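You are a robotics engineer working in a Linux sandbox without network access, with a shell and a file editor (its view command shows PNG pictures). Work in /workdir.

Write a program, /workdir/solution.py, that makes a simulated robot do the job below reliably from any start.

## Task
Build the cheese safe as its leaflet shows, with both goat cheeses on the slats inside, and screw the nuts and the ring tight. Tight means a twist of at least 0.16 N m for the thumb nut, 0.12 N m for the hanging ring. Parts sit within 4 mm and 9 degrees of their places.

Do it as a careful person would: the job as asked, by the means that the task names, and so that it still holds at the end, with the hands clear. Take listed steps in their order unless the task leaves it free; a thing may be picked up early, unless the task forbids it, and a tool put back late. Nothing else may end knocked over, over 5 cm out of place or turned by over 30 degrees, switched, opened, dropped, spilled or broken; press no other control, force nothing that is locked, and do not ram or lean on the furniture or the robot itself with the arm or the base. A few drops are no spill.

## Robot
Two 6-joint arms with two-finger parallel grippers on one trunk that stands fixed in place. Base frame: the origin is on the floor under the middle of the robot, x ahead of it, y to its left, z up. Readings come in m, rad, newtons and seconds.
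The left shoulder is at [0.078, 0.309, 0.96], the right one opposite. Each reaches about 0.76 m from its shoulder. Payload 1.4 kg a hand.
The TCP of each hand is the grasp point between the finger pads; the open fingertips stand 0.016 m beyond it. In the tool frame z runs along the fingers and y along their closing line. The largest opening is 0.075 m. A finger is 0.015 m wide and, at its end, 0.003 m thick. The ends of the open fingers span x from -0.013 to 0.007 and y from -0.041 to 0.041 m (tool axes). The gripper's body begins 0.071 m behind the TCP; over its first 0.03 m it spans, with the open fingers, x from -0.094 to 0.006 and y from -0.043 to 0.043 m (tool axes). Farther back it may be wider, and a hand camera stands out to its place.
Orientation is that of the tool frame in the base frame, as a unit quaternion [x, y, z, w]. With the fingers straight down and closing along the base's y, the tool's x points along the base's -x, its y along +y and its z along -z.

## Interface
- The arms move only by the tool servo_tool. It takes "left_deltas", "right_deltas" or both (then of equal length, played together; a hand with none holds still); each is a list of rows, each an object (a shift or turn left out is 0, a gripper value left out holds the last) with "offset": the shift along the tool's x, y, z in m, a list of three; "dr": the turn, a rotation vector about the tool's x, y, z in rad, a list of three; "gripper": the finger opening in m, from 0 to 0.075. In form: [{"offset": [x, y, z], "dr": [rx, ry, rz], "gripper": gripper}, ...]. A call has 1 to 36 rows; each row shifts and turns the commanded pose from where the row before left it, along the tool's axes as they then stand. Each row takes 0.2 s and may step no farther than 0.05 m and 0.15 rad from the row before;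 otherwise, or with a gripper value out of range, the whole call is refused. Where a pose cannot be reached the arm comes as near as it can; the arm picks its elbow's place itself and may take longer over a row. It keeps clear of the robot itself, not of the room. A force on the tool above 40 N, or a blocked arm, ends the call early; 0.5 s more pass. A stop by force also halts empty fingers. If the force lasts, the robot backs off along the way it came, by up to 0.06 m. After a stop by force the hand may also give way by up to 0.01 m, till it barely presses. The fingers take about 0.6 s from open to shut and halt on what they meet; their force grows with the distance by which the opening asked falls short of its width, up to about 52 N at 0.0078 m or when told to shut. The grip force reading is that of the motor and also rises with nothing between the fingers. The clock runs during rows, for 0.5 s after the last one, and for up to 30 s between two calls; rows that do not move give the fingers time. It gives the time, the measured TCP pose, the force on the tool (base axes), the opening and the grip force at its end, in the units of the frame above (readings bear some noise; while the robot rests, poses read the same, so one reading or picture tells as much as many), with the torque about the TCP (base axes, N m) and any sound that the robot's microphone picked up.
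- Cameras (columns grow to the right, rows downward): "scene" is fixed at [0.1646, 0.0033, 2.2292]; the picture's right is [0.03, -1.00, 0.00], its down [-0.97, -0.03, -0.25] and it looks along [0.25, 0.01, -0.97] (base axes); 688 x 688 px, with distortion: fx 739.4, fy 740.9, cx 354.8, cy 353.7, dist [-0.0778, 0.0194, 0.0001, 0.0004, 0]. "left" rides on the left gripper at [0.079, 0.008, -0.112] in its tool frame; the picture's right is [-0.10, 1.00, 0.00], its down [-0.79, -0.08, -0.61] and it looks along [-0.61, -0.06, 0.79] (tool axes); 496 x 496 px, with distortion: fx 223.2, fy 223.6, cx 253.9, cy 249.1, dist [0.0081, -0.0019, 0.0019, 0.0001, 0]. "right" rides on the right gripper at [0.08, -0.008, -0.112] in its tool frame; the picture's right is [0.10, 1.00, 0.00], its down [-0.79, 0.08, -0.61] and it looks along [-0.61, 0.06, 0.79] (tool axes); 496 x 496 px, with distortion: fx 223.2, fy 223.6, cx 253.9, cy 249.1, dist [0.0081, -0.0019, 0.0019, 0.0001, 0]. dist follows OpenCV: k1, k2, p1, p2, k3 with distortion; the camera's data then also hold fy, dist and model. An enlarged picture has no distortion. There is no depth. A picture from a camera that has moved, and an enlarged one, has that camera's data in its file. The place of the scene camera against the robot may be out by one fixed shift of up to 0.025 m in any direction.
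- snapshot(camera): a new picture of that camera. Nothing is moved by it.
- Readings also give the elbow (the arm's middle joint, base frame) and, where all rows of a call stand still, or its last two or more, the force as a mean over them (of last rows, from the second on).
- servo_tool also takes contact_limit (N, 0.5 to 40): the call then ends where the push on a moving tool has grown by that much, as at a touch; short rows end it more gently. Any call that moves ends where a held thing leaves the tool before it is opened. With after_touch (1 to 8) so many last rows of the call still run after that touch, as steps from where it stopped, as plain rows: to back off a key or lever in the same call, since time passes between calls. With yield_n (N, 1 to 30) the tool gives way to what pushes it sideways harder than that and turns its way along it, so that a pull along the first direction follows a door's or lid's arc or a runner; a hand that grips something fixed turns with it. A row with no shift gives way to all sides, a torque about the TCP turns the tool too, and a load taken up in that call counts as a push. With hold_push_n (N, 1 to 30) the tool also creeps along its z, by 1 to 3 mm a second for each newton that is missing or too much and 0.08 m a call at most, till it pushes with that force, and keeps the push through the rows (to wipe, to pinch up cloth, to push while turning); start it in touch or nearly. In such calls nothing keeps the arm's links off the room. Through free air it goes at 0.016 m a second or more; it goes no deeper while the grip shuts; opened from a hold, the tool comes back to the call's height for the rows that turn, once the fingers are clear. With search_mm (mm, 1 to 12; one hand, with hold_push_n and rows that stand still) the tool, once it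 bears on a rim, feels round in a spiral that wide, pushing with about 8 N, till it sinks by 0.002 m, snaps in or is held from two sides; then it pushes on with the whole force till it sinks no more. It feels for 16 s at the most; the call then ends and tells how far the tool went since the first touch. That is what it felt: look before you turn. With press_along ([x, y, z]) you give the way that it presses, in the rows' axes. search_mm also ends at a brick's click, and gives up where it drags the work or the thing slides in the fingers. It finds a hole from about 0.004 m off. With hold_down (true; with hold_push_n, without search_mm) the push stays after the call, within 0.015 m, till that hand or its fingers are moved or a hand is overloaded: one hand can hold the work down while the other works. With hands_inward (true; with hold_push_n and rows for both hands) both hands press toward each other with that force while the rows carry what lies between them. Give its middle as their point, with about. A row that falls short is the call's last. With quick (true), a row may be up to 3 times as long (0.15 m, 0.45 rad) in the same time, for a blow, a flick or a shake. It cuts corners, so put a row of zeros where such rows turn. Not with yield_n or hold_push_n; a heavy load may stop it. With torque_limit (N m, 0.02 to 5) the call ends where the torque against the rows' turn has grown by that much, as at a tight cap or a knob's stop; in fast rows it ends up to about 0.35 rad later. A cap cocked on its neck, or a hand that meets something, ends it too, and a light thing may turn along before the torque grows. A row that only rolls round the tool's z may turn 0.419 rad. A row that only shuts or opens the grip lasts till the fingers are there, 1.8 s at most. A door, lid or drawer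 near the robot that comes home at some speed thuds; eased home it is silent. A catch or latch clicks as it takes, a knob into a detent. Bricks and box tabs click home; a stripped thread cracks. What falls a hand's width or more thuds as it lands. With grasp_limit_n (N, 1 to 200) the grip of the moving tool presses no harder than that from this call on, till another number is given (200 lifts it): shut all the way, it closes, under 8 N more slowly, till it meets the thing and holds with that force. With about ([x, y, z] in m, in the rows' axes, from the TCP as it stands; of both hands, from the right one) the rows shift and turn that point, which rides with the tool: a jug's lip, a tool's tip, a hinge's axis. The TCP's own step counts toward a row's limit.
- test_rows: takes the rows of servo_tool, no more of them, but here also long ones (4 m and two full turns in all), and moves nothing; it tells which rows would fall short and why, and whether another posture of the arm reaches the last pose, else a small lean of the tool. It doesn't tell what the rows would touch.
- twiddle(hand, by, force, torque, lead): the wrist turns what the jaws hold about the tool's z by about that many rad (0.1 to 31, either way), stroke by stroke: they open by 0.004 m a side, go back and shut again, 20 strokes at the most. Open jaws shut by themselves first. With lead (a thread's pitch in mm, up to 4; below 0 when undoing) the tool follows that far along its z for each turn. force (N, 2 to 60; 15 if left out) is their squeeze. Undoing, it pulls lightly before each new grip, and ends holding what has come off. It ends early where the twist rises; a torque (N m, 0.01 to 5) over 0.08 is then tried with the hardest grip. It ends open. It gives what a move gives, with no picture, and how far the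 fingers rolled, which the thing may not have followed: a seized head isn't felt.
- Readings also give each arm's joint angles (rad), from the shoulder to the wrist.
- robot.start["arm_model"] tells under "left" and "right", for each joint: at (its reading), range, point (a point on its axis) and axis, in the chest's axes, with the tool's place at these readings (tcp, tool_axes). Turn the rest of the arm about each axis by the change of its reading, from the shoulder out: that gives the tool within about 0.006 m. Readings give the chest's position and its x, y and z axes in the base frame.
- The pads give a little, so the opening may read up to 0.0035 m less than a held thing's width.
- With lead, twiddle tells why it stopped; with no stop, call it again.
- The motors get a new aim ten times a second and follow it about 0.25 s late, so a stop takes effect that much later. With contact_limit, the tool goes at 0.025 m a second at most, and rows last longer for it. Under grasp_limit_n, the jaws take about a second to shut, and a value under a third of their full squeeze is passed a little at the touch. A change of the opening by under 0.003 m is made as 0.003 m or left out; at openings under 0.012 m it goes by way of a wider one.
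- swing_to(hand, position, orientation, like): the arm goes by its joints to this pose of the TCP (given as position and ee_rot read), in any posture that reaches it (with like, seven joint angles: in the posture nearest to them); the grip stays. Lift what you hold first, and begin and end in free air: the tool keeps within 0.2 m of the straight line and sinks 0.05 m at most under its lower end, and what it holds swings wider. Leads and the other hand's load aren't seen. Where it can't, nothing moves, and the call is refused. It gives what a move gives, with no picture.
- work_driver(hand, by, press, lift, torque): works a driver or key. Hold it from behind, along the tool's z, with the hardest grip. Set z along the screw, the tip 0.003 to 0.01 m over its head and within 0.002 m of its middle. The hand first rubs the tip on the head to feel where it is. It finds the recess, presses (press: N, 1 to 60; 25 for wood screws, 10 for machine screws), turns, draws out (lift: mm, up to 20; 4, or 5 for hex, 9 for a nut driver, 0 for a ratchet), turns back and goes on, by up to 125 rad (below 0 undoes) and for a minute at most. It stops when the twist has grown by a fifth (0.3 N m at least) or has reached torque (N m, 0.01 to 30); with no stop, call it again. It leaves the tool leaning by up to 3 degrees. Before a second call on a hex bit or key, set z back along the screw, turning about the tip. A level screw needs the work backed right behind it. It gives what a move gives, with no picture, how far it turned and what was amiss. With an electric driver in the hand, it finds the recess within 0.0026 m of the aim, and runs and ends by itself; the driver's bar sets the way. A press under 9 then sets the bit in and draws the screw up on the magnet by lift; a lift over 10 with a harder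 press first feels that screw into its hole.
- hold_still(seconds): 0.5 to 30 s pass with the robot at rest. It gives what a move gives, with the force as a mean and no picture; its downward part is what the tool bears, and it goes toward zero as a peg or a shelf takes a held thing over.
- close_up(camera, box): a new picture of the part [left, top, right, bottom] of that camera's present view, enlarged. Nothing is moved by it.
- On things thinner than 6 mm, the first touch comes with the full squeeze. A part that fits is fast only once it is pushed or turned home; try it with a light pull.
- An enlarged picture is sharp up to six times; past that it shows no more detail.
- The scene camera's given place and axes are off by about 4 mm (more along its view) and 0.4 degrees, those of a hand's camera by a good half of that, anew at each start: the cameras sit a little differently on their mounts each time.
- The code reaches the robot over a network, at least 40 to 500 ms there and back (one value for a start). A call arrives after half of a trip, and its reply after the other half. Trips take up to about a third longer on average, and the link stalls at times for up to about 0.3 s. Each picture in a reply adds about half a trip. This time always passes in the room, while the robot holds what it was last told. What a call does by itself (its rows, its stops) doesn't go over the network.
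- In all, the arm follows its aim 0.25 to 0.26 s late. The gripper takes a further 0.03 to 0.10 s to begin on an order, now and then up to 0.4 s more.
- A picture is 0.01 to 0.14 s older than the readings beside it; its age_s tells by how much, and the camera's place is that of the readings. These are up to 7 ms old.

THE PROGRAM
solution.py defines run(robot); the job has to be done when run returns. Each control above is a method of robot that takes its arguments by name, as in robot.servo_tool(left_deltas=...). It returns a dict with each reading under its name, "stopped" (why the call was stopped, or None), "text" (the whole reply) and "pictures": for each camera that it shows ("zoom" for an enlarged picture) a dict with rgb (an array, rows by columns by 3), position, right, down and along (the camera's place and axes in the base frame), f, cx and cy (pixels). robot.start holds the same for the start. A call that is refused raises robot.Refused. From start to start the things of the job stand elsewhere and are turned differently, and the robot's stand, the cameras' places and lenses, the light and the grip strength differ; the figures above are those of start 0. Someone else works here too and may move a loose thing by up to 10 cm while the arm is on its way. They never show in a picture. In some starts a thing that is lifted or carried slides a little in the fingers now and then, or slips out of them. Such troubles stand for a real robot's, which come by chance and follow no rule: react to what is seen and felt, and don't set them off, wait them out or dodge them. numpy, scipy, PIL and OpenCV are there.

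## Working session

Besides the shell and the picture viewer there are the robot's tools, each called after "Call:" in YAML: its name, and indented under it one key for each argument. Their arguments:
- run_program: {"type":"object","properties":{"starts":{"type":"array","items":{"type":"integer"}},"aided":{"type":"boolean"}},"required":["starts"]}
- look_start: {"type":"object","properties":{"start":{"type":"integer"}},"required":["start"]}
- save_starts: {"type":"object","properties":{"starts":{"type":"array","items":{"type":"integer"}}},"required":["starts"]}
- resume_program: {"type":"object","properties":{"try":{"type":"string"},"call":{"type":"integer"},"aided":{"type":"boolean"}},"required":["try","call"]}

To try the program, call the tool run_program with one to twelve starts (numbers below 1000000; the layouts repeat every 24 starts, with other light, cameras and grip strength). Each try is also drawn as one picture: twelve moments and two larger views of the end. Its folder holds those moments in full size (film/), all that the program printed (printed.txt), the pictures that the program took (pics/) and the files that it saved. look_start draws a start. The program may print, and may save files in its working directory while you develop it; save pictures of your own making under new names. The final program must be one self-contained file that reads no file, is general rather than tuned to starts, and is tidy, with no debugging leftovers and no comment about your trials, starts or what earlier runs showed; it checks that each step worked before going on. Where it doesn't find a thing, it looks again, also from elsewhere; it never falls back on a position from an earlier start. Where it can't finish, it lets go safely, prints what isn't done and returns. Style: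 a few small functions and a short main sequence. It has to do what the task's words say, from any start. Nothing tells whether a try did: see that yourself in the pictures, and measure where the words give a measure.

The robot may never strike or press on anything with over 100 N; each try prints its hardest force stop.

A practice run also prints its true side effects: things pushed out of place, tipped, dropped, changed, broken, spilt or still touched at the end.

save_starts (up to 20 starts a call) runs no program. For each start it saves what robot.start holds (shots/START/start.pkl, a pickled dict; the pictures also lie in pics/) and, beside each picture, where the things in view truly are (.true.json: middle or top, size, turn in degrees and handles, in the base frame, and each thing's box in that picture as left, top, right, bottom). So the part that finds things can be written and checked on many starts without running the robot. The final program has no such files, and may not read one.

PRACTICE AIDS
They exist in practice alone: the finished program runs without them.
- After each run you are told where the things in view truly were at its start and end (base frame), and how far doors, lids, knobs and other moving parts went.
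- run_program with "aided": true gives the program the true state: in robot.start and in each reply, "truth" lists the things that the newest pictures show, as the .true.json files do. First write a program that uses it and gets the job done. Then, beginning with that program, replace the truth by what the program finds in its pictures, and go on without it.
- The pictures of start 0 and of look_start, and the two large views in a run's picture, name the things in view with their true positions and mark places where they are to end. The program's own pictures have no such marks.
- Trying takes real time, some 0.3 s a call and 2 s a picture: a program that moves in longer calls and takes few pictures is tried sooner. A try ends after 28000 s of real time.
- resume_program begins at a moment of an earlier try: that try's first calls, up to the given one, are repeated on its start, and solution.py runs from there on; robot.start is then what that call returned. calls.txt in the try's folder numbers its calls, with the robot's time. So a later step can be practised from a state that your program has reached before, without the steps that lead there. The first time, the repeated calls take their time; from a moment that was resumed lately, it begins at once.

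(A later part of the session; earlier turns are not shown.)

```bash
cd /workdir; cat src/b_shapes.py src/c_vision.py
```

```text
# ---------------------------------------------------------------- shapes of the parts

TABLE, BLUE, WOOD, BRASS, CREAM, DARK, OTHER = range(7)
SIGNS = (-1, 1)
CORNERS = [vec(x, y, 0) for x, y in ((1, 1), (-1, 1), (-1, -1), (1, -1))]
NOTCHES = vec(-1.5, -0.5, 0.5, 1.5) * 33.4 * MM


class Shape:
    """Convex solids (given in mm), and marks on the edges and outlines that a camera can find."""

    def __init__(self):
        self.blocks, self.drums, self.marks = [], [], []

    def hull(self, corners, colour):
        planes = ConvexHull(np.array(corners) * MM).equations * (1, 1, 1, -1)
        self.blocks.append((np.array(corners) * MM, np.unique(planes.round(6), axis=0), colour))

    def box(self, low, high, colour, edges=True):
        low, high = np.minimum(low, high), np.maximum(low, high)
        planes = np.c_[np.r_[np.eye(3), -np.eye(3)], np.r_[high, -low] * MM]
        self.blocks.append((np.array(list(itertools.product(*zip(low, high)))) * MM, planes, colour))
        if edges:
            (x0, y0, z0), (x1, y1, z1) = low, high
            self.prism([(x0, y0), (x1, y0), (x1, y1), (x0, y1)], z0, z1)

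    def prism(self, outline, z0, z1):
        for a, b in zip(outline, outline[1:] + outline[:1]):
            self.line((*a, z0), (*b, z0))
            self.line((*a, z1), (*b, z1))
            self.line((*a, z0), (*a, z1))

    def line(self, a, b, radius=0.0):
        a, b = vec(*a), vec(*b)
        length = np.linalg.norm(b - a)
        count = int(round(np.sqrt(length) * 1.3)) if length > 4.5 else 0
        for share in (np.arange(count) + 0.75) / (count + 0.5):
            self.mark(a + share * (b - a), unit(b - a), radius)

    def circle(self, middle, size, radius=0.0, axes=(EX, EY)):
        for angle in np.linspace(0, 2 * np.pi, 8 * int(np.ceil(np.sqrt(size) * 0.9)), endpoint=False):
            c, s = np.cos(angle), np.sin(angle)
            self.mark(middle + size * (c * axes[0] + s * axes[1]), c * axes[1] - s * axes[0], radius)

    def mark(self, point, direction, radius):
        """A point on an edge, or with a radius on the axis of a round bar, whose two outlines count."""
        self.marks += [np.r_[point * MM, direction, side * radius * MM] for side in (SIGNS if radius else (0,))]

    def drum(self, x, y, radius, z0, z1, colour, rims=True):
        self.drums.append((vec(x, y, radius, z0, z1) * MM, colour))
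        self.line((x, y, z0), (x, y, z1), radius)
        for z in (z0, z1) if rims else ():
            self.circle(vec(x, y, z), radius)

    def done(self, spacing=6 * MM):
        self.marks = np.array(self.marks).reshape(-1, 7)
        skins = [block_skin(corners, planes, spacing) for corners, planes, _ in self.blocks]
        self.skin = np.vstack(skins + [drum_skin(size, spacing) for size, _ in self.drums])
        self.low, self.high = self.skin.min(0), self.skin.max(0)
        self.middle, self.reach = (self.low + self.high) / 2, np.linalg.norm(self.high - self.low) / 2
        self.corners = self.skin[ConvexHull(self.skin).vertices]
        return self

    def distance(self, points):
        """About how far each point lies outside the shape; never too much."""
        gaps = [(planes[:, :3] @ points.T - planes[:, 3:]).max(0) for _, planes, _ in self.blocks]
        for (x, y, radius, z0, z1), _ in self.drums:
            beyond = np.abs(points[:, 2] - (z0 + z1) / 2) - (z1 - z0) / 2
            gaps.append(np.maximum(np.hypot(points[:, 0] - x, points[:, 1] - y) - radius, beyond))
        return np.min(gaps, 0)

    def cast(self, origin, rays):
        """How far each ray runs till it meets the shape, and the colour there."""
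        depth, colours = np.full(len(rays), np.inf), np.full(len(rays), OTHER)
        spans = [(block_span(planes, origin, rays), colour) for _, planes, colour in self.blocks]
        spans += [(drum_span(size, origin, rays), colour) for size, colour in self.drums]
        for (enter, leave), colour in spans:
            hit = (enter < leave) & (enter > 0) & (enter < depth)
            depth[hit], colours[hit] = enter[hit], colour
        return depth, colours


def steps(low, high, spacing):
    return np.linspace(low, high, int(np.ceil(np.linalg.norm(high - low) / spacing)) + 1)


def block_skin(corners, planes, spacing):
    grid = np.stack(np.meshgrid(*map(steps, corners.min(0), corners.max(0), [spacing] * 3)), -1).reshape(-1, 3)
    depth = (planes[:, 3] - grid @ planes[:, :3].T).min(1)
    return np.r_[corners, grid[(depth > -1e-5) & (depth < 0.55 * spacing)]]


def drum_skin(size, spacing):
    x, y, radius, z0, z1 = size
    rings = [(radius, z) for z in steps(z0, z1, spacing)] + [(r, z1) for r in steps(0, radius, spacing)]
    return np.array([(x + r * np.cos(a), y + r * np.sin(a), z) for r, z in rings for a in steps(0, 2 * np.pi, spacing / max(r, spacing))])


def block_span(planes, origin, rays):
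    slope = planes[:, :3] @ rays.T
    run = (planes[:, 3] - planes[:, :3] @ origin)[:, None] / np.where(slope == 0, 1e-12, slope)
    return np.where(slope < 0, run, -np.inf).max(0), np.where(slope >= 0, run, np.inf).min(0)


def drum_span(size, origin, rays):
    x, y, radius, z0, z1 = size
    off = origin[:2] - (x, y)
    a, b = np.maximum((rays[:, :2] ** 2).sum(1), 1e-12), rays[:, :2] @ off
    half = np.sqrt(np.maximum(b * b - a * (off @ off - radius ** 2), 0))
    caps = (vec(z0, z1) - origin[2])[:, None] / np.where(rays[:, 2] == 0, 1e-12, rays[:, 2])
    return np.maximum((-b - half) / a, caps.min(0)), np.minimum((-b + half) / a, caps.max(0))


def base_shape():
    s = Shape()
    s.box((-98.1, -98.1, 5.4), (98.1, 98.1, 19.4), WOOD)
    for x, y, _ in CORNERS:
        s.drum(x * 78.1, y * 78.1, 2.9, 20, 138, OTHER, rims=False)
        s.circle(vec(x * 78.1, y * 78.1, 139.8), 1.9)
        s.box((x * 92, y * 70, 20), (x * 95, y * 95, 29.7), OTHER, edges=False)
        s.box((x * 70, y * 92, 20), (x * 95, y * 95, 29.7), OTHER, edges=False)
        s.prism([(x * a, y * b) for a, b in ((95, 95), (70, 95), (70, 92), (92, 92), (92, 70), (95, 70))], 20, 29.7)
    ends = [-64] + [y / MM + side * 7.15 for y in NOTCHES for side in SIGNS] + [64]
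    for side in SIGNS:
        s.box((side * 37.8, -64, 19.7), (side * 46.4, 64, 26.3), WOOD)
        for y0, y1 in zip(ends[::2], ends[1::2]):
            s.box((side * 37.8, y0, 26.3), (side * 46.4, y1, 29.6), WOOD)
    return s.done()


def post_shape():
    s = Shape()
    s.box((-13, -13, 0), (13, 13, 100), BLUE, edges=False)
    s.prism([(-13, -13), (13, -13), (13, -4), (7, -4), (7, 4), (13, 4), (13, 13), (4, 13), (4, 7), (-4, 7), (-4, 13), (-13, 13)], 0, 100)
    s.prism([(-4, -4), (4, -4), (4, 4), (-4, 4)], 0, 100)
    return s.done()


def panel_shape(places=((0, 0),)):
    s = Shape()
    for (y, z), side in itertools.product(places, SIGNS):
        s.box((side * 53.3, y - 3, z), (side * 69.5, y + 3, z + 99), WOOD, edges=False)
        s.box((-53.3, y - 3, z + 49.5 + side * 37.1), (53.3, y + 3, z + 49.5 + side * 49.5), WOOD, edges=False)
        for face in (y - 3, y + 3):
            s.line((side * 53.3, face, z + 12.4), (side * 53.3, face, z + 86.6))
            s.line((-53.3, face, z + 49.5 + side * 37.1), (53.3, face, z + 49.5 + side * 37.1))
    for y, z in places:
        s.prism([(-69.5, y - 3), (69.5, y - 3), (69.5, y + 3), (-69.5, y + 3)], z, z + 99)
    return s


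def roof_shape():
    s = Shape()
    s.box((-98.2, -98.2, 0), (98.2, 98.2, 11.9), BLUE)
    s.drum(0, 0, 18.1, 12, 28.8, BLUE, rims=False)
    s.circle(vec(0, 0, 28.8), 17.6)
    s.drum(0, 0, 2.9, 29, 36.5, OTHER, rims=False)
    for corner in CORNERS:
        for z in (0, 11.9):
            s.circle(corner * 78.1 + z * EZ, 3.8)
    return s.done()


def ring_shape():
    s = Shape()
    s.drum(0, 0, 13, 0, 14.3, DARK)
    s.circle(vec(0, 0, 30.1), 14.7, 3.05, (EX, EZ))
    for angle in np.arange(16) * np.pi / 8:
        middle = vec(14.7 * np.cos(angle), 0, 30.1 + 14.7 * np.sin(angle))
        s.box(middle - 2.4, middle + 2.4, DARK, edges=False)
    return s.done()


def slat_shape():
    s = Shape()
    s.box((-58, -6, 0), (58, 6, 12), WOOD)
    return s.done()


def cheese_shape():
    s = Shape()
    s.drum(0, 0, 28.2, 6, 26, CREAM, rims=False)
    s.drums.append((vec(0, 0, 27.2, 0, 31.4) * MM, CREAM))
    s.circle(vec(0, 0, 31.4), 27.2)
    s.circle(vec(0, 0, 2.5), 27.3)
    return s.done()


def nut_shape():
    s = Shape()
    s.drum(0, 0, 12.05, 4.2, 13, BRASS, rims=False)
    s.drum(0, 0, 8, 0, 4.2, BRASS, rims=False)
    s.circle(vec(0, 0, 4.2), 12.05)
    s.circle(vec(0, 0, 13.4), 11.7)
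    s.circle(vec(0, 0, 13.8), 3.05)
    return s.done()


def rack_shape(s):
    s.box((-49, -97, 0), (49, 97, 4), WOOD, edges=False)
    ends = [-97] + [y + side * 4 for y, _ in RACK_SLOTS for side in SIGNS] + [97]
    for side, (y0, y1) in itertools.product(SIGNS, zip(ends[::2], ends[1::2])):
        s.box((side * 33, y0, 4), (side * 49, y1, 18), WOOD, edges=False)
    return s


def leaflet_shape():
    s = Shape()
    s.hull([(x, y, z) for x, z in ((-155, 0), (0, 268), (155, 0)) for y in (-215, 215)], OTHER)
    for a, b in itertools.product(SIGNS, SIGNS):
        s.line((a * 155, b * 215, 0), (0, b * 215, 268))
    for x, z in ((-155, 0), (0, 268), (155, 0)):
        s.line((x, -215, z), (x, 215, z))
    return s.done(15 * MM)


def link_shape(low, high):
    s = Shape()
    s.box(low, high, DARK, edges=False)
    return s.done(20 * MM)


@functools.cache
def hand_shape(gap_mm):
    """The gripper in its tool frame, with its camera."""
    s = Shape()
    for side in SIGNS:
        finger = ((7, 0, 16), (-7, 0, 16), (7, 3, 16), (-7, 3, 16), (7, 0, -66), (-82, 0, -66), (7, 28, -66), (-82, 28, -66))
        s.hull([(x, side * (gap_mm / 2 + y), z) for x, y, z in finger], DARK)
    s.box((-94, -50, -98), (8, 50, -66), DARK, edges=False)
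    s.drum(-44, 0, 36, -200, -98, DARK, rims=False)
    housing = [vec(80, y, -112) + up * vec(0.79, 0, 0.61) + ahead * vec(-0.61, 0, 0.79)
               for y in (-22, 22) for up in (-21, 21) for ahead in (-25, 1)]
    s.hull(housing, DARK)
    s.hull([(x, y, z) for y in (-15, 15) for x, z in ((-15, -150), (-15, -125), (66, -126), (85, -150))], DARK)
    return s.done(12 * MM)


RACK_SLOTS = [(y, 4) for y in (-75, -25, 25, 75)]
SHAPES = dict(base=base_shape(), post=post_shape(), panel=panel_shape().done(), roof=roof_shape(), ring=ring_shape(), slat=slat_shape(),
              cheese=cheese_shape(), nut=nut_shape(), leaflet=leaflet_shape(), rack=rack_shape(panel_shape(RACK_SLOTS)).done())
EMPTY_RACK = rack_shape(Shape()).done()
LINKS = [link_shape((-45, -50, -50), (45, 50, 310)), link_shape((-95, -50, -45), (45, 50, 280)), link_shape((-42, -42, -35), (42, 42, 110))]
CHEST = link_shape((-120, -425, 840), (152, 425, 905))


class Body(Frame):
    """A part, or a piece of the robot, at its present place."""

    def __init__(self, kind, T, parent=None, shape=None):
        super().__init__(T, parent)
        self.kind, self.shape, self.seat = kind, shape or SHAPES[kind], None


# ---------------------------------------------------------------- pictures

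# Log red/green, log blue/green and log brightness against the table's colour: middles and spreads.
COLOUR_MIDDLE = np.array([(0, 0, -0.05), (-0.68, 0.25, 0.05), (-0.11, -0.24, 0.25), (-0.1, -0.7, 0.2), (-0.28, -0.07, 0.8),
                          (-0.31, 0.16, -0.65), (-0.33, 0.17, 0.6)])
COLOUR_SPREAD = np.array([(0.08, 0.06, 0.3), (0.15, 0.1, 0.45), (0.11, 0.08, 0.45), (0.16, 0.2, 0.6), (0.06, 0.07, 0.3),
                          (0.11, 0.1, 0.45), (0.07, 0.07, 0.5)])


class View:
    """A picture and the camera that took it."""

    def __init__(self, picture, camera):
        self.camera, self.rgb, self.size = camera, picture["rgb"], len(picture["rgb"])
        self.mount = inverse(camera.as_read()) @ camera_pose(picture)
        self.focal = vec(picture["f"], picture.get("fy", picture["f"]))
        self.centre, self.dist = vec(picture["cx"], picture["cy"]) - 0.5, picture.get("dist")
        self.smooth = cv2.GaussianBlur(self.rgb.astype(np.float32), (0, 0), 0.7)

    @property
    def T(self):
        return self.camera.T @ self.mount

    def project(self, points):
        local = carry(inverse(self.T), points)
        x, y = np.moveaxis(local[..., :2] / np.maximum(local[..., 2:], 1e-3), -1, 0)
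        if self.dist is not None:
            k1, k2, p1, p2, _ = self.dist
            r2 = np.minimum(x * x + y * y, 4.0)
            gain = 1 + k1 * r2 + k2 * r2 * r2
            x, y = x * gain + 2 * p1 * x * y + p2 * (r2 + 2 * x * x), y * gain + p1 * (r2 + 2 * y * y) + 2 * p2 * x * y
        return np.stack([x, y], -1) * self.focal + self.centre

    def rays(self, pixels):
        xy = (np.reshape(pixels, (-1, 2)) - self.centre) / self.focal
        if self.dist is not None and len(xy):
            xy = cv2.undistortPoints(xy[:, None], np.eye(3), np.array(self.dist, float))[:, 0]
        return unit(np.c_[xy, np.ones(len(xy))] @ self.T[:3, :3].T)

    def on_level(self, pixels, z):
        origin, rays = self.T[:3, 3], self.rays(pixels)
        return origin + rays * (z - origin[2]) / np.minimum(rays[:, 2:], -1e-3)

    def scale(self, point):
        """Pixels to a metre at this point."""
        return self.focal[0] / max(np.linalg.norm(point - self.T[:3, 3]), 0.08)

    def inside(self, pixels, margin=0):
        return ((pixels > margin) & (pixels < self.size - 1 - margin)).all(-1)

    def sample(self, pixels):
        return cv2.remap(self.smooth, pixels.astype(np.float32), None, cv2.INTER_LINEAR, borderMode=cv2.BORDER_REPLICATE)

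    def like(self):
        return self.colours(self.smooth)

    def colours(self, rgb):
        """For each pixel, how much it looks like each of the known colours."""
        r, g, b = np.moveaxis(np.log(rgb + 2.0) - self.camera.white, -1, 0)
        seen = np.stack([r - g, b - g, (r + g + b) / 3], -1).astype(np.float32)
        far = (((seen[..., None, :] - COLOUR_MIDDLE) / COLOUR_SPREAD) ** 2).sum(-1)
        like = (1 + far / 8) ** -4
        return like / like.sum(-1, keepdims=True)


def camera_pose(picture):
    R = np.array([picture["right"], picture["down"], picture["along"]]).T
    return pose(picture["position"], Rotation.from_matrix(R).as_matrix())


class Camera(Frame):
    """The scene camera, or one that rides on an arm."""

    def __init__(self, robot, name, arm=None):
        picture = robot.start["pictures"][name]
        self.nominal = (inverse(arm.reading) if arm else np.eye(4)) @ camera_pose(picture)
        super().__init__(self.nominal, arm)
        self.robot, self.name, self.white = robot, name, None
        self.whole = View(picture, self)

    def as_read(self):
        return self.parent.reading @ self.nominal if self.parent else self.nominal

    def zoom(self, points, least=0.2):
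        """An enlarged picture round these points; least is its smallest share of the whole view."""
        size = self.whole.size
        pixels = np.clip(self.whole.project(points), 0, size)
        half = np.clip(np.ptp(pixels, axis=0).max() * 0.55, least * size / 2, size / 2)
        middle = np.clip((pixels.min(0) + pixels.max(0)) / 2, half, size - half)
        box = [int(edge) for edge in (*(middle - half), *(middle + half))]
        return View(self.robot.close_up(camera=self.name, box=box)["pictures"]["zoom"], self)


def cast(bodies, origin, rays):
    """Depth, colour and number of the body that each ray meets first; the table's number is -1."""
    depth = np.where(rays[:, 2] < -1e-3, (TABLE_Z - origin[2]) / np.minimum(rays[:, 2], -1e-3), np.inf)
    colours, owners = np.where(np.isfinite(depth), TABLE, OTHER), np.full(len(rays), -1)
    for number, body in enumerate(bodies):
        T = body.T
        way = carry(T, body.shape.middle) - origin
        near = np.flatnonzero(way @ way - np.maximum(rays @ way, 0) ** 2 < body.shape.reach ** 2)
        if len(near):
            run, colour = body.shape.cast(carry(inverse(T), origin), rays[near] @ T[:3, :3])
            first = run < depth[near]
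            depth[near[first]], colours[near[first]], owners[near[first]] = run[first], colour[first], number
    return depth, colours, owners


def render(view, bodies, step):
    """Pixels on a grid, with the depth, colour and body that the models put there."""
    pixels = np.stack(np.meshgrid(*[np.arange(step / 2, view.size - 1, step)] * 2), -1)
    return (pixels, *(a.reshape(pixels.shape[:2]) for a in cast(bodies, view.T[:3, 3], view.rays(pixels))))


def outline(view, body, marks):
    """Places and directions of a body's edge marks, as this camera sees them."""
    T = body.T
    points, directions = carry(T, marks[:, :3]), marks[:, 3:6] @ T[:3, :3].T
    return points + marks[:, 6:] * unit(np.cross(directions, points - view.T[:3, 3])), directions


def visible_marks(view, body, bodies):
    """The marks of a body that nothing hides, with their pixels, normals and the colours on either side."""
    origin = view.T[:3, 3]
    points, directions = outline(view, body, body.shape.marks)
    pixels = view.project(points)
    along = view.project(points + MM * directions) - pixels
    run = np.linalg.norm(points - origin, axis=1)
    keep = view.inside(pixels, 4) & ((points - origin) @ view.T[:3, 2] > 0.03)
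    keep &= np.linalg.norm(along, axis=1) > 0.25 * MM * view.focal[0] / run
    numbers, pixels, normals = np.flatnonzero(keep), pixels[keep], unit(along[keep]) @ [[0, 1], [-1, 0]]
    aside = max(1.5, view.focal[0] / 500) * normals
    rays = np.r_[unit(points[keep] - origin), view.rays(np.r_[pixels - aside, pixels + aside])]
    depth, colours, owners = (a.reshape(3, -1) for a in cast(bodies, origin, rays))
    slack = 1.2 * MM + np.abs(body.shape.marks[numbers, 6]) * 0.7
    robot = np.array([b.kind == "robot" for b in bodies] + [False])
    keep = (depth[0] > run[keep] - slack) & ~(robot[owners] & (depth < run[keep] + 0.01)).any(0)
    return numbers[keep], pixels[keep], normals[keep], colours[1:, keep].T


def find_edges(view, pixels, normals, sides, reach):
    """For each expected edge: how far along its normal the picture has it, and how clearly."""
    steps = np.arange(-int(reach) - 3, int(reach) + 4.0)
    line = pixels[:, None] + steps[:, None] * normals[:, None]
    along = (normals @ [[0, 1], [-1, 0]])[:, None] * 1.5
    rgb = (view.sample(line - along) + view.sample(line) + view.sample(line + along)) / 3
    slope = np.linalg.norm(rgb[:, 2:] - rgb[:, :-2], axis=-1)
    contrast = slope[:, 1:-1] / (rgb[:, 2:-2].mean(-1) + 25)
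    like, rows = view.colours(rgb), np.arange(len(pixels))
    first, second = like[rows, :, sides[:, 0]], like[rows, :, sides[:, 1]]
    first_drop, second_rise = first[:, :-4] - first[:, 4:], second[:, 4:] - second[:, :-4]
    fits = np.where((sides[:, :1] == sides[:, 1:]), 0.35 * (first[:, :-4] + first[:, 4:]),
                    0.1 + np.maximum(first_drop, second_rise) * 0.6 + np.minimum(first_drop, second_rise) * 0.3)
    fits = np.where((sides == OTHER).any(1)[:, None], np.maximum(fits, 0.5), fits)
    peak = (slope[:, 1:-1] >= slope[:, :-2]) & (slope[:, 1:-1] > slope[:, 2:])
    clear = peak * np.maximum(fits, 0) * contrast ** 2 / (contrast ** 2 + 0.12 ** 2)
    best = (clear * np.exp(-0.6 * (steps[2:-2] / reach) ** 2)).argmax(1)
    before, top, after = (slope[rows, best + k] for k in range(3))
    return steps[best + 2] + np.clip(0.5 * (before - after) / np.minimum(before - 2 * top + after, -1e-6), -0.5, 0.5), clear[rows, best]


def match(view, body, bodies, reach):
    """Pairs a body's visible edges with edges in the picture, no farther off than reach."""
    numbers, pixels, normals, sides = visible_marks(view, body, bodies)
    if len(numbers) < 6:
        return None
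    scale = view.scale(carry(body.T, body.shape.marks[numbers, :3].mean(0)))
    reach = np.clip(reach * scale, 2, 40)
    offsets, clear = find_edges(view, pixels, normals, sides, reach)
    return SimpleNamespace(view=view, body=body, marks=body.shape.marks[numbers], normals=normals,
                           found=pixels + offsets[:, None] * normals, clear=clear, reach=reach, scale=scale)


def misfit(pair):
    points, _ = outline(pair.view, pair.body, pair.marks)
    return points, ((pair.view.project(points) - pair.found) * pair.normals).sum(1)


def normal_equations(belief, pairs):
    H, b = np.zeros_like(belief.P), np.zeros(len(belief.P))
    for pair in pairs:
        (points, error), camera = misfit(pair), pair.view.T
        local = carry(inverse(camera), points)
        across = pair.normals * pair.view.focal / local[:, 2:]
        slope = np.c_[across, -(across * local[:, :2]).sum(1) / local[:, 2]] @ camera[:3, :3].T
        J, S = np.c_[slope, np.cross(points, slope)], belief.slope(pair.body) - belief.slope(pair.view.camera)
        weight = pair.clear / (1 + (error / (0.3 * pair.reach)) ** 2) ** 2
        weight *= min(1, 3 / np.sqrt(len(error))) / (0.4 ** 2 + (0.2 * MM * pair.scale) ** 2)
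        H, b = H + S.T @ (J.T @ (J * weight[:, None])) @ S, b + S.T @ (J.T @ (weight * error))
    return H, b


def in_view(view, body):
    middle = carry(body.T, body.shape.middle)
    ahead = (middle - view.T[:3, 3]) @ view.T[:3, 2] > -body.shape.reach
    return ahead and len(body.shape.marks) and view.inside(view.project(carry(body.T, body.shape.marks[::3, :3]))).any()


def stray(belief, view, body):
    """How far from their expected places a body's edges may lie, across the line of sight."""
    doubt = belief.doubt(body, view.camera, pose(carry(body.T, body.shape.middle), view.T[:3, :3]))
    return 2.2 * np.hypot(doubt[:2].max(), doubt[3:].max() * body.shape.reach)


def fit(belief, views, targets, bodies, reach=None, first_step=None):
    """Corrects all that is believed till the targets' edges lie on the pictures' edges."""
    moved = np.zeros(len(belief.P)) if first_step is None else first_step
    belief.nudge(moved)
    seen = [(view, body, reach or min(stray(belief, view, body), 0.012)) for view in views for body in targets if in_view(view, body)]
    farthest = max([far for _, _, far in seen], default=0)
    for share in (1, 0.8, 0.5, 0.3, 0.15, 0) if farthest > 4 * MM else (1, 0.5, 0):
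        pairs = [pair for view, body, far in seen if (pair := match(view, body, bodies, MM + share * far))]
        for _ in range(3):
            H, b = normal_equations(belief, pairs)
            P = np.linalg.solve(np.eye(len(H)) + belief.P @ H, belief.P)
            step = P @ (H @ moved - b) - moved
            belief.nudge(step)
            moved = moved + step
    belief.P = (P + P.T) / 2
    return pairs


def agreement(pairs, body=None):
    """The share of the expected edges that was found in place, and their number."""
    good = [np.minimum(pair.clear / 0.25, 1) * (np.abs(misfit(pair)[1]) < max(1.0, 0.6 * MM * pair.scale))
            for pair in pairs if body in (None, pair.body)]
    return (np.concatenate(good).mean(), sum(map(len, good))) if good else (0.0, 0)


def table_white(view, bodies):
    """The camera's colour of the table, against which all other colours are judged."""
    pixels, depth, colours, _ = render(view, bodies, view.size / 60)
    spots = view.on_level(pixels, TABLE_Z).reshape(*depth.shape, 3)
    near = (colours == TABLE) & (np.abs(spots[..., :2] - (0.6, 0)) < (0.25, 0.55)).all(-1)
    seen = np.log(view.sample(pixels)[near] + 2)
    reddest = seen[:, 0] - seen[:, 1] + 0.5 * (seen[:, 2] - seen[:, 1])
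    return np.median(seen[reddest > np.percentile(reddest, 80) - 0.12], 0)


def coloured_points(view, bodies, targets):
    """Points on and round the targets, with the colours that they should have."""
    pixels, depth, colours, owners = render(view, bodies, view.size / 70)
    wanted = np.isin(owners, [bodies.index(body) for body in targets])
    keep = cv2.dilate(wanted.astype(np.uint8), np.ones((5, 5))) > 0
    keep &= (colours != OTHER) & ~np.array([body.kind == "robot" for body in bodies] + [False])[owners]
    return view.T[:3, 3] + view.rays(pixels[keep]) * depth[keep, None], colours[keep]


def rough_step(belief, view, targets, bodies, cells=124):
    """A first correction, from draws of what may be, that brings the colours in the picture into place."""
    points, colours = coloured_points(view, bodies, targets)
    if len(points) < 20:
        return None
    like = view.colours(cv2.resize(view.smooth, (cells, cells), interpolation=cv2.INTER_AREA))
    like[render(view, [body for body in bodies if body.kind == "robot"], view.size / cells)[3] >= 0] = 0.3
    S = belief.slope(targets[0]) - belief.slope(view.camera)
    root = np.linalg.cholesky(S @ belief.P @ S.T + 1e-12 * np.eye(6))
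    draws = RANDOM.normal(size=(900, 6)) * 1.3
    for _ in range(4):
        motions = draws @ root.T
        pixels = view.project(points + motions[:, None, :3] + np.cross(motions[:, None, 3:], points))
        x, y = np.clip(np.moveaxis(pixels, -1, 0) * cells / view.size, 0, cells - 1).astype(int)
        score = np.where(view.inside(pixels), like[y, x, colours], 0.3).mean(1) - 0.001 * (draws ** 2).sum(1)
        best = draws[np.argsort(-score)[:12]]
        draws = np.r_[best, RANDOM.multivariate_normal(best[:4].mean(0), np.cov(best.T), 250)]
    return belief.P @ S.T @ np.linalg.solve(root.T, best[0])
```

```bash
cd /workdir; cat src/d_arm.py src/e_find.py; cat dev.py; cat tmp/survey.py
```

```text
# ---------------------------------------------------------------- arms

JOINT_LOW, JOINT_HIGH = vec(-2.4, -1.2, 0.5, -1.47, -1.35, -1.98), vec(2.4, 1.95, 2.75, 1.47, 1.35, 1.98)
JOINT_AXES = (2, 1, 1, 1, 0, 2)
JOINT_SHIFTS = [(0, 0, 0), (0.02, 0, 0), (0, 0, 0.264), (-0.06, 0, 0.245), (0, 0, 0.074), (0, 0, 0)]
WRIST_TO_TCP = vec(0.044, 0, 0.1663)
LINK_MASSES = vec(0, 0, 0.9, 0.5, 0.6, 0.8)
# Each joint may read wrong by a fixed angle, by a share of its angle, by its load and by its play.
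JOINT_DOUBT = np.repeat(vec(2.0, 0.6, 0.25, 0.13), 6) * DEG
MIDDLE_POSTURE = vec(0, 0.6, 1.3, 0.8, 0, 0)


def joint_frames(shoulder, q):
    """The frames behind the six joints, and the tool's; q may be a stack of postures."""
    frames, T = [], pose(shoulder)
    for angle, axis, shift in zip(np.moveaxis(q, -1, 0), JOINT_AXES, JOINT_SHIFTS):
        step, a, b = np.tile(pose(shift), (*np.shape(angle), 1, 1)), (axis + 1) % 3, (axis + 2) % 3
        step[..., a, a] = step[..., b, b] = np.cos(angle)
        step[..., b, a], step[..., a, b] = np.sin(angle), -np.sin(angle)
        frames.append(T := T @ step)
    return frames + [T @ pose(WRIST_TO_TCP)]


def joint_angles(shoulder, T):
    """The posture for each tool pose; where it is too far, the elbow comes out straight."""
    x, y, z = np.moveaxis(T[..., :3, 3] - T[..., :3, :3] @ WRIST_TO_TCP - shoulder, -1, 0)
    swivel = np.arctan2(y, x)
    c, s = np.cos(swivel)[..., None], np.sin(swivel)[..., None]
    ahead, aside = c * T[..., 0, :3] + s * T[..., 1, :3], c * T[..., 1, :3] - s * T[..., 0, :3]
    pitch = np.arctan2(ahead[..., 2], T[..., 2, 2])
    out, up = np.hypot(x, y) - 0.02 - 0.074 * np.sin(pitch), z - 0.074 * np.cos(pitch)
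    upper, fore = 0.264, np.hypot(0.06, 0.245)
    bend = np.arccos(np.clip((out ** 2 + up ** 2 - upper ** 2 - fore ** 2) / (2 * upper * fore), -1, 1))
    lift, elbow = np.arctan2(out, up) - np.arctan2(fore * np.sin(bend), upper + fore * np.cos(bend)), bend + np.arctan2(0.06, 0.245)
    return np.stack([swivel, lift, elbow, wrap(pitch - lift - elbow), -np.arcsin(np.clip(aside[..., 2], -1, 1)),
                     np.arctan2(aside[..., 0], aside[..., 1])], -1)


def leeway(q):
    """How far a posture is from the nearest end of a joint; below zero it can't be taken."""
    return np.minimum(q - JOINT_LOW, JOINT_HIGH - q).min(-1)


def heading_pose(p, heading, pitch):
    """The tool at p, leaning by pitch from straight down towards the heading."""
    return pose(p, rotation(heading * EZ) @ rotation((np.pi - pitch) * EY))


class Arm(Frame):
    """One arm. As a frame it is the true pose of the tool, which the filter tells from the read one."""

    def __init__(self, robot, name, belief):
        super().__init__(np.eye(4))
        self.robot, self.name, self.belief = robot, name, belief
        self.side = 1 if name == "left" else -1
        self.shoulder, self.errors, self.read_q = vec(0.06, 0.3 * self.side, 0.96), np.zeros(24), None
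        self.hand, self.held = Body("robot", np.eye(4), self, hand_shape(75)), None
        self.links = [Body("robot", np.eye(4), shape=shape) for shape in LINKS]
        belief.add(self, JOINT_DOUBT)
        self.read(robot.start)
        self.camera = belief.add(Camera(robot, name, self), spread(2.2, 0.25))

    def tool(self, q):
        return joint_frames(self.shoulder, q)[-1]

    def posture(self, T):
        return joint_angles(self.shoulder, T)

    def error_terms(self, q):
        """The joints' axes and places, and how the joints' errors follow from the filter's entries."""
        frames = joint_frames(self.shoulder, q)
        axes, places = np.array([T[:3, k] for T, k in zip(frames, JOINT_AXES)]), np.array([T[:3, 3] for T in frames[:6]])
        masses = np.r_[places[:5], [carry(frames[6], (-0.035, 0, -0.1))]]
        loads = [np.cross(LINK_MASSES[k:] @ (masses[k:] - places[k]), -9.81 * EZ) @ axes[k] for k in range(6)]
        return axes, places, np.hstack([np.eye(6), np.diag(q - MIDDLE_POSTURE), np.diag(loads), np.eye(6)])

    def read(self, reply):
        self.reading = pose(reply[self.name + "_position"], Rotation.from_quat(reply[self.name + "_ee_rot"]).as_matrix())
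        self.gap, self.force = reply[self.name + "_finger_gap"], vec(*reply[self.name + "_wrist_force"])
        self.hand.shape = hand_shape(round(self.gap / MM))
        q = self.posture(self.reading)
        if self.read_q is not None:
            travel = np.abs(q - self.read_q)
            keep = np.exp(-(travel + 0.2 * travel.sum()) / 0.1)
            self.belief.fade(self.index[18:], keep, JOINT_DOUBT[18:])
            self.errors = self.errors * np.r_[np.ones(18), keep]
        self.read_q, self.terms = q, self.error_terms(q)
        self.nudge(0)

    def nudge(self, step):
        axes, places, terms = self.terms
        self.errors = self.errors + step
        self.q = self.read_q + terms @ self.errors
        frames = joint_frames(self.shoulder, self.q)
        self.local = frames[-1]
        self.gain = adjoint(inverse(self.local)) @ np.c_[np.cross(places, axes), axes].T @ terms
        for link, T in zip(self.links, frames[1:4]):
            link.local = T

    def rows(self, postures, speed=1.0, since=None):
        """Rows that take the true tool through these postures."""
        rows, last_q = [], self.q if since is None else since
        aim = self.tool(last_q - self.error_terms(last_q)[2] @ self.errors) if since is not None else self.reading
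        for q in postures:
            tools = self.tool(np.linspace(last_q, q, 7))
            lengths = np.array([np.linalg.norm(difference(A, B).reshape(2, 3), axis=1) for A, B in zip(tools, tools[1:])])
            for true_q in np.linspace(last_q, q, int((lengths.max(0) * 6 / (0.04, 0.125)).max() / speed) + 2)[1:]:
                goal = self.tool(true_q - self.error_terms(true_q)[2] @ self.errors)
                step, aim = difference(aim, goal), goal
                rows.append(dict(offset=step[:3].tolist(), dr=step[3:].tolist()))
            last_q = q
        return rows

    def line(self, goal, start=None, spacing=0.02):
        """Postures along the straight line to a tool pose."""
        start = self.T if start is None else start
        shift, twist = np.linalg.norm(difference(start, goal).reshape(2, 3), axis=1)
        shares = np.linspace(0, 1, int(max(shift / spacing, twist / 0.12)) + 2)[1:]
        return self.posture(np.array([between(start, goal, share) for share in shares]))


# ---------------------------------------------------------------- finding parts

def resting(kind, *turns):
    """How a part lies on the table after these turns, against a flat frame under its middle."""
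    shape, T = SHAPES[kind], functools.reduce(np.matmul, [turn(v) for v in turns], np.eye(4))
    return shifted(T, -np.r_[carry(T, shape.middle)[:2], carry(T, shape.corners)[:, 2].min()])


# For each kind: its colour, and its ways to lie with the turns to try (step and span, in degrees).
LOOKS = dict(
    roof=(BLUE, [(resting("roof"), 5, 90)]),
    base=(WOOD, [(resting("base"), 5, 90)]),
    rack=(WOOD, [(resting("rack"), 5, 180)]),
    leaflet=(OTHER, [(resting("leaflet"), 6, 180)]),
    post=(BLUE, [(resting("post"), 15, 90), (resting("post", np.pi / 2 * EY), 8, 180)]),
    cheese=(CREAM, [(resting("cheese"), 360, 360), (resting("cheese", np.pi / 2 * EY), 15, 180)]),
    slat=(WOOD, [(resting("slat"), 4, 180)]),
    nut=(BRASS, [(resting("nut"), 360, 360)]),
    ring=(DARK, [(resting("ring", -106.2 * DEG * EX), 15, 360), (resting("ring"), 20, 180)]),
    panel=(WOOD, [(resting("panel", np.pi / 2 * EX), 6, 180)]))
# Turns that leave a part's outline as it is, but not its edges.
VARIANTS = dict(post=[turn(k * np.pi / 2 * EZ) for k in range(4)], base=[np.eye(4), turn(np.pi / 2 * EZ)])


def on_table(shift_mm, turn_deg):
    return spread(vec(shift_mm, shift_mm, 0.25), vec(0.2, 0.2, turn_deg))


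def table_edge(view, bodies):
    """How far ahead of the robot the table begins."""
    spots = np.stack(np.meshgrid(np.arange(0.1, 0.6, MM), np.arange(-0.5, 0.5, 0.01), TABLE_Z), -1)[:, :, 0]
    pixels = view.project(spots)
    free = view.inside(pixels) & (cast(bodies, view.T[:3, 3], view.rays(pixels))[2] < 0).reshape(pixels.shape[:2])
    share = (view.colours(view.sample(pixels))[..., TABLE] * free).sum(0) / (free.sum(0) + 3)
    sums = np.cumsum(share - 0.6 * np.median(share[-150:]))
    return spots[0, sums.argmin() + 1, 0]


def unexplained(cell, view, colour):
    """For each pixel: how much it has this colour without a known body being the reason, and whether one covers it."""
    bodies = cell.bodies()
    pixels, _, colours, owners = render(view, bodies, 2)
    x, y, _ = view.on_level(pixels, TABLE_Z).T.reshape(3, *owners.shape)
    opaque = np.array([body.kind in ("robot", "leaflet") for body in bodies] + [False])[owners]
    reason = opaque | (owners >= 0) & ((colours == colour) | (colours == OTHER)) | (x < cell.edge - 0.02)

    def grown(mask, by):
        return cv2.dilate(cv2.resize(mask.astype(np.uint8), (view.size,) * 2), np.ones((by, by))) > 0

    return view.like[..., colour] * ~grown(reason, 3), grown(owners >= 0, 1)


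def template(view, shape, T, colour):
    """Pixel offsets on a shape and just round it, from the pixel of its middle."""
    centre, corners = view.project(carry(T, shape.middle)), view.project(carry(T, shape.corners))
    step = max(np.sqrt(np.prod(np.ptp(corners, axis=0))) / 28, 1.0)
    grid = np.stack(np.meshgrid(*[np.arange(a - 3 * step, b + 3 * step, step) for a, b in zip(corners.min(0), corners.max(0))]), -1)
    depth, colours = shape.cast(carry(inverse(T), view.T[:3, 3]), view.rays(grid) @ T[:3, :3])
    on = (np.isfinite(depth) & (colours == colour)).reshape(grid.shape[:2])
    around = (cv2.dilate(on.astype(np.uint8), np.ones((5, 5))) > 0) & ~on
    return [np.round(grid[mask] - centre).astype(int) for mask in (on, around)]


def proposals(cell, view, kind):
    """Poses at which a part of this kind would explain the picture's colours, the best first."""
    (colour, rests), shape, found = LOOKS[kind], SHAPES[kind], []
    like, covered = unexplained(cell, view, colour)
    tile = view.size // (8 if shape.reach < 0.1 else 4)
    inner = np.where(covered, np.maximum(like, 0.35), like)

    def mean(picture, pixels):
        pixels = np.clip(pixels, 0, view.size - 1)
        return picture[pixels[..., 1], pixels[..., 0]].mean(1)

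    for (rest, step, span), corner in itertools.product(rests, itertools.product(range(0, view.size, tile), repeat=2)):
        height = TABLE_Z + carry(rest, shape.middle)[2]
        spot = view.on_level(vec(*corner) + tile / 2, height)[0]
        if not (0.05 < spot[0] < 1.15 and abs(spot[1]) < 0.85):
            continue
        size = view.scale(spot) * np.sort(shape.high - shape.low)[1]
        seeds = corner + np.stack(np.meshgrid(*[np.arange(0, tile, max(int(size / 22), 2))] * 2), -1).reshape(-1, 2)
        seeds = seeds[mean(like, seeds[:, None] + RANDOM.normal(0, size / 4, (24, 2)).astype(int)) > 0.25]
        for yaw in np.arange(0, span, step) * DEG if len(seeds) else ():
            on, around = template(view, shape, flat(*spot[:2], yaw) @ rest, colour)
            scores = mean(inner, seeds[:, None] + on) - mean(like, seeds[:, None] + around)
            odds = 1.0 if rest is rests[0][0] else 0.9
            found.append((scores.max() * odds, flat(*view.on_level(seeds[scores.argmax()], height)[0, :2], yaw) @ rest))
    kept = []
    for score, T in sorted(found, key=lambda entry: -entry[0]):
        if score > 0.22 and len(kept) < 12 and all(np.abs(difference(T, other) / spread(20, 40)).max() > 1 for _, other in kept):
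            kept.append((score, T))
    return kept


def confirm(cell, camera, body, T):
    """Fits a body to a close picture from a proposed pose, and tells how well its edges agree."""
    view, others = camera.zoom(carry(T, body.shape.corners * 1.15)), cell.bodies()
    before, results = cell.belief.state(), []
    for variant in VARIANTS.get(body.kind, [np.eye(4)]):
        cell.belief.restore(before)
        cell.belief.put(body, T @ variant, None, spread(20, 3) if body.kind == "leaflet" else on_table(40, 12))
        pairs = fit(cell.belief, [view], [body], others + [body], 3 * MM + 0.05 * body.shape.reach)
        results.append((agreement(pairs)[0], cell.belief.state()))
    share, state = max(results, key=lambda result: result[0])
    cell.belief.restore(state if share > 0.45 else before)
    return share


def overlaps(body, T, other):
    return (other.shape.distance(carry(inverse(other.T) @ T, body.shape.skin)) < 1.5 * MM).mean() > 0.3


def find(cell, view, missing):
    """Looks in one picture for the bodies that are missing; those found join the known ones."""
    for kind in LOOKS:
        wanted, count = [body for body in missing if body.kind == kind and body not in cell.things], None
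        while wanted and len(wanted) != count:
            count, refused = len(wanted), 0
            for score, T in proposals(cell, view, kind):
                if wanted and refused < 4 and not any(overlaps(wanted[-1], T, other) for other in cell.things if other.kind == kind):
                    share = confirm(cell, view.camera, wanted[-1], T)
                    trace("find", kind, round(score, 2), round(share, 2))
                    refused += share <= 0.45
                    if share > 0.45:
                        cell.things.append(wanted.pop())


import json, pickle, glob, sys, os, time
TRACE=[]
def trace(*a): TRACE.append(a)
for _f in sorted(glob.glob('/workdir/src/[a-y]_*.py')): exec(compile(open(_f).read(),_f,'exec'))
from PIL import Image
np.set_printoptions(precision=4,suppress=True,linewidth=160)
def loadpic(path):
    p=json.load(open(path.replace('.png','.json')))
    for k in ['position','right','down','along']: p[k]=np.array(p[k])
    p['rgb']=np.array(Image.open(path).convert('RGB'))
    return p
KIND={'grooved post':'post','gauze panel':'panel','oak slat':'slat','small goat cheese':'cheese','cheese safe roof':'roof','thumb nut':'nut'}
def truth_bodies(things):
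    out=[]
    for t in things:
        k=KIND.get(t['name'])
        if k: out.append(Body(k,flat(*t['centre'][:2],t['yaw']*DEG+(np.pi/2 if k=='slat' else 0),t['foot_top_z'][0])))
    return out
def overlay(view,bodies,pairs=None,k=1,allb=None,mask=False):
    im=cv2.resize(np.ascontiguousarray(view.rgb),None,fx=k,fy=k,interpolation=cv2.INTER_CUBIC)
    def px(u): return tuple(int(v) for v in ((u+0.5)*k-0.5)*16)
    if mask:
        o=render(view,allb or bodies,2)[3]; m=np.array([b.kind in('robot','rack') for b in (allb or bodies)]+[False])[o]
        cs=cv2.findContours(cv2.resize(m.astype(np.uint8),im.shape[:2]),cv2.RETR_LIST,cv2.CHAIN_APPROX_NONE)[0]; cv2.drawContours(im,cs,-1,(255,255,0),1)
    for b in bodies:
        if b.kind=='robot' or not len(b.shape.marks): continue
        n,pix,nor,s=visible_marks(view,b,allb or bodies)
        for u,nn in zip(pix,nor):
            t=np.array([nn[1],-nn[0]])*2/k
            cv2.line(im,px(u-t),px(u+t),(0,255,0),1,cv2.LINE_AA,4)
    return im
def sheet(ims,path,cols,size):
    rows=(len(ims)+cols-1)//cols; W=np.zeros((rows*size,cols*size,3),np.uint8)
    for i,im in enumerate(ims):
        k=size/max(im.shape[:2]); im=cv2.resize(im,None,fx=k,fy=k,interpolation=cv2.INTER_AREA)[:size,:size]
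        W[(i//cols)*size:(i//cols)*size+im.shape[0],(i%cols)*size:(i%cols)*size+im.shape[1]]=im
    Image.fromarray(W).save(path)
exec(open('/workdir/dev.py').read())
class Replay:
    """scene close-ups made from the stored tiles"""
    def __init__(s,n):
        s.dir=glob.glob(f'runs/0{"09" if n<12 else "10"}_start{n}')[0]; s.log=pickle.load(open(s.dir+'/log.pkl','rb'))
        s.start=pickle.load(open(f'shots/{n}/start.pkl','rb')); s.n=0
        s.raw=loadpic(s.dir+'/pics/003_scene.png'); s.tiles=[loadpic(f'{s.dir}/pics/{k:03d}_zoom.png') for k in range(4,10)]
    def close_up(s,camera,box):
        s.n+=1; cam=s.cam; raw=View(s.raw,cam); K=np.array([[box[0],box[1]],[box[2],box[3]]],float)
        d=raw.rays(K)@raw.T[:3,:3]; xy=d[:,:2]/d[:,2:]; f=688/np.ptp(xy,axis=0).max(); c=344-xy.mean(0)*f
        p=dict(s.raw,f=f,fy=f,cx=c[0],cy=c[1],dist=None); v=View(p,cam)
        px=np.stack(np.meshgrid(np.arange(688.),np.arange(688.)),-1); P=v.T[:3,3]+v.rays(px)
        out=cv2.remap(s.raw['rgb'],raw.project(P).reshape(688,688,2).astype(np.float32),None,cv2.INTER_CUBIC)
        for t in s.tiles:
            tv=View(t,cam); u=tv.project(P).reshape(688,688,2); m=tv.inside(u,2)
            if not m.any(): continue
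            src=cv2.GaussianBlur(t['rgb'],(0,0),0.35*t['f']/f) if t['f']>f*1.2 else t['rgb']
            out[m]=cv2.remap(src,u.astype(np.float32),None,cv2.INTER_CUBIC)[m]
        p['rgb']=out; return dict(pictures=dict(zoom=p))
def survey(n):
    rb=Replay(n); cell=SimpleNamespace(belief=Belief(),things=[]); B=cell.belief
    cell.arms=[Arm(rb,h,B) for h in('left','right')]; cell.scene=rb.cam=B.add(Camera(rb,'scene'),spread(15,0.35))
    for a in cell.arms: a.read(rb.log[2][2])
    chest=Body('robot',np.eye(4),shape=CHEST)
    cell.bodies=lambda: cell.things+[chest]+[b for a in cell.arms for b in a.links+[a.hand]]
    parts=[B.add(Body(k,np.eye(4)),spread(1,1)) for k,c in dict(leaflet=1,roof=1,base=1,rack=1,post=4,cheese=2,slat=4,nut=4,ring=1).items() for _ in range(c)]
    v=cell.scene.zoom([(x,y,TABLE_Z) for x in(0.2,0.95) for y in(-0.68,0.6)]); cell.scene.white=table_white(v,cell.bodies())
    cell.edge=table_edge(v,cell.bodies()); TRACE.clear(); t0=time.time(); find(cell,v,parts)
    return rb,cell,parts,v,time.time()-t0
if __name__=='__main__':
  ims=[]
  for n in map(int,sys.argv[1:]):
    rb,cell,parts,v,dt=survey(n)
    print(n,'%.0fs'%dt,rb.n,'edge %.3f'%(table_edge(v,cell.bodies())-parts[2].p[0]),'dz %.0f'%((cell.scene.p-cell.scene.nominal[:3,3])[2]*1e3),'missing',[b.kind for b in parts if b not in cell.things],' '.join(f'{k[:2]}{int(a*100)}/{int(b*100)}' for _,k,a,b in TRACE))
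    ims.append(overlay(v,cell.things,None,1,cell.bodies(),True))
  sheet(ims[:4],'tmp/a.png',2,688)
```

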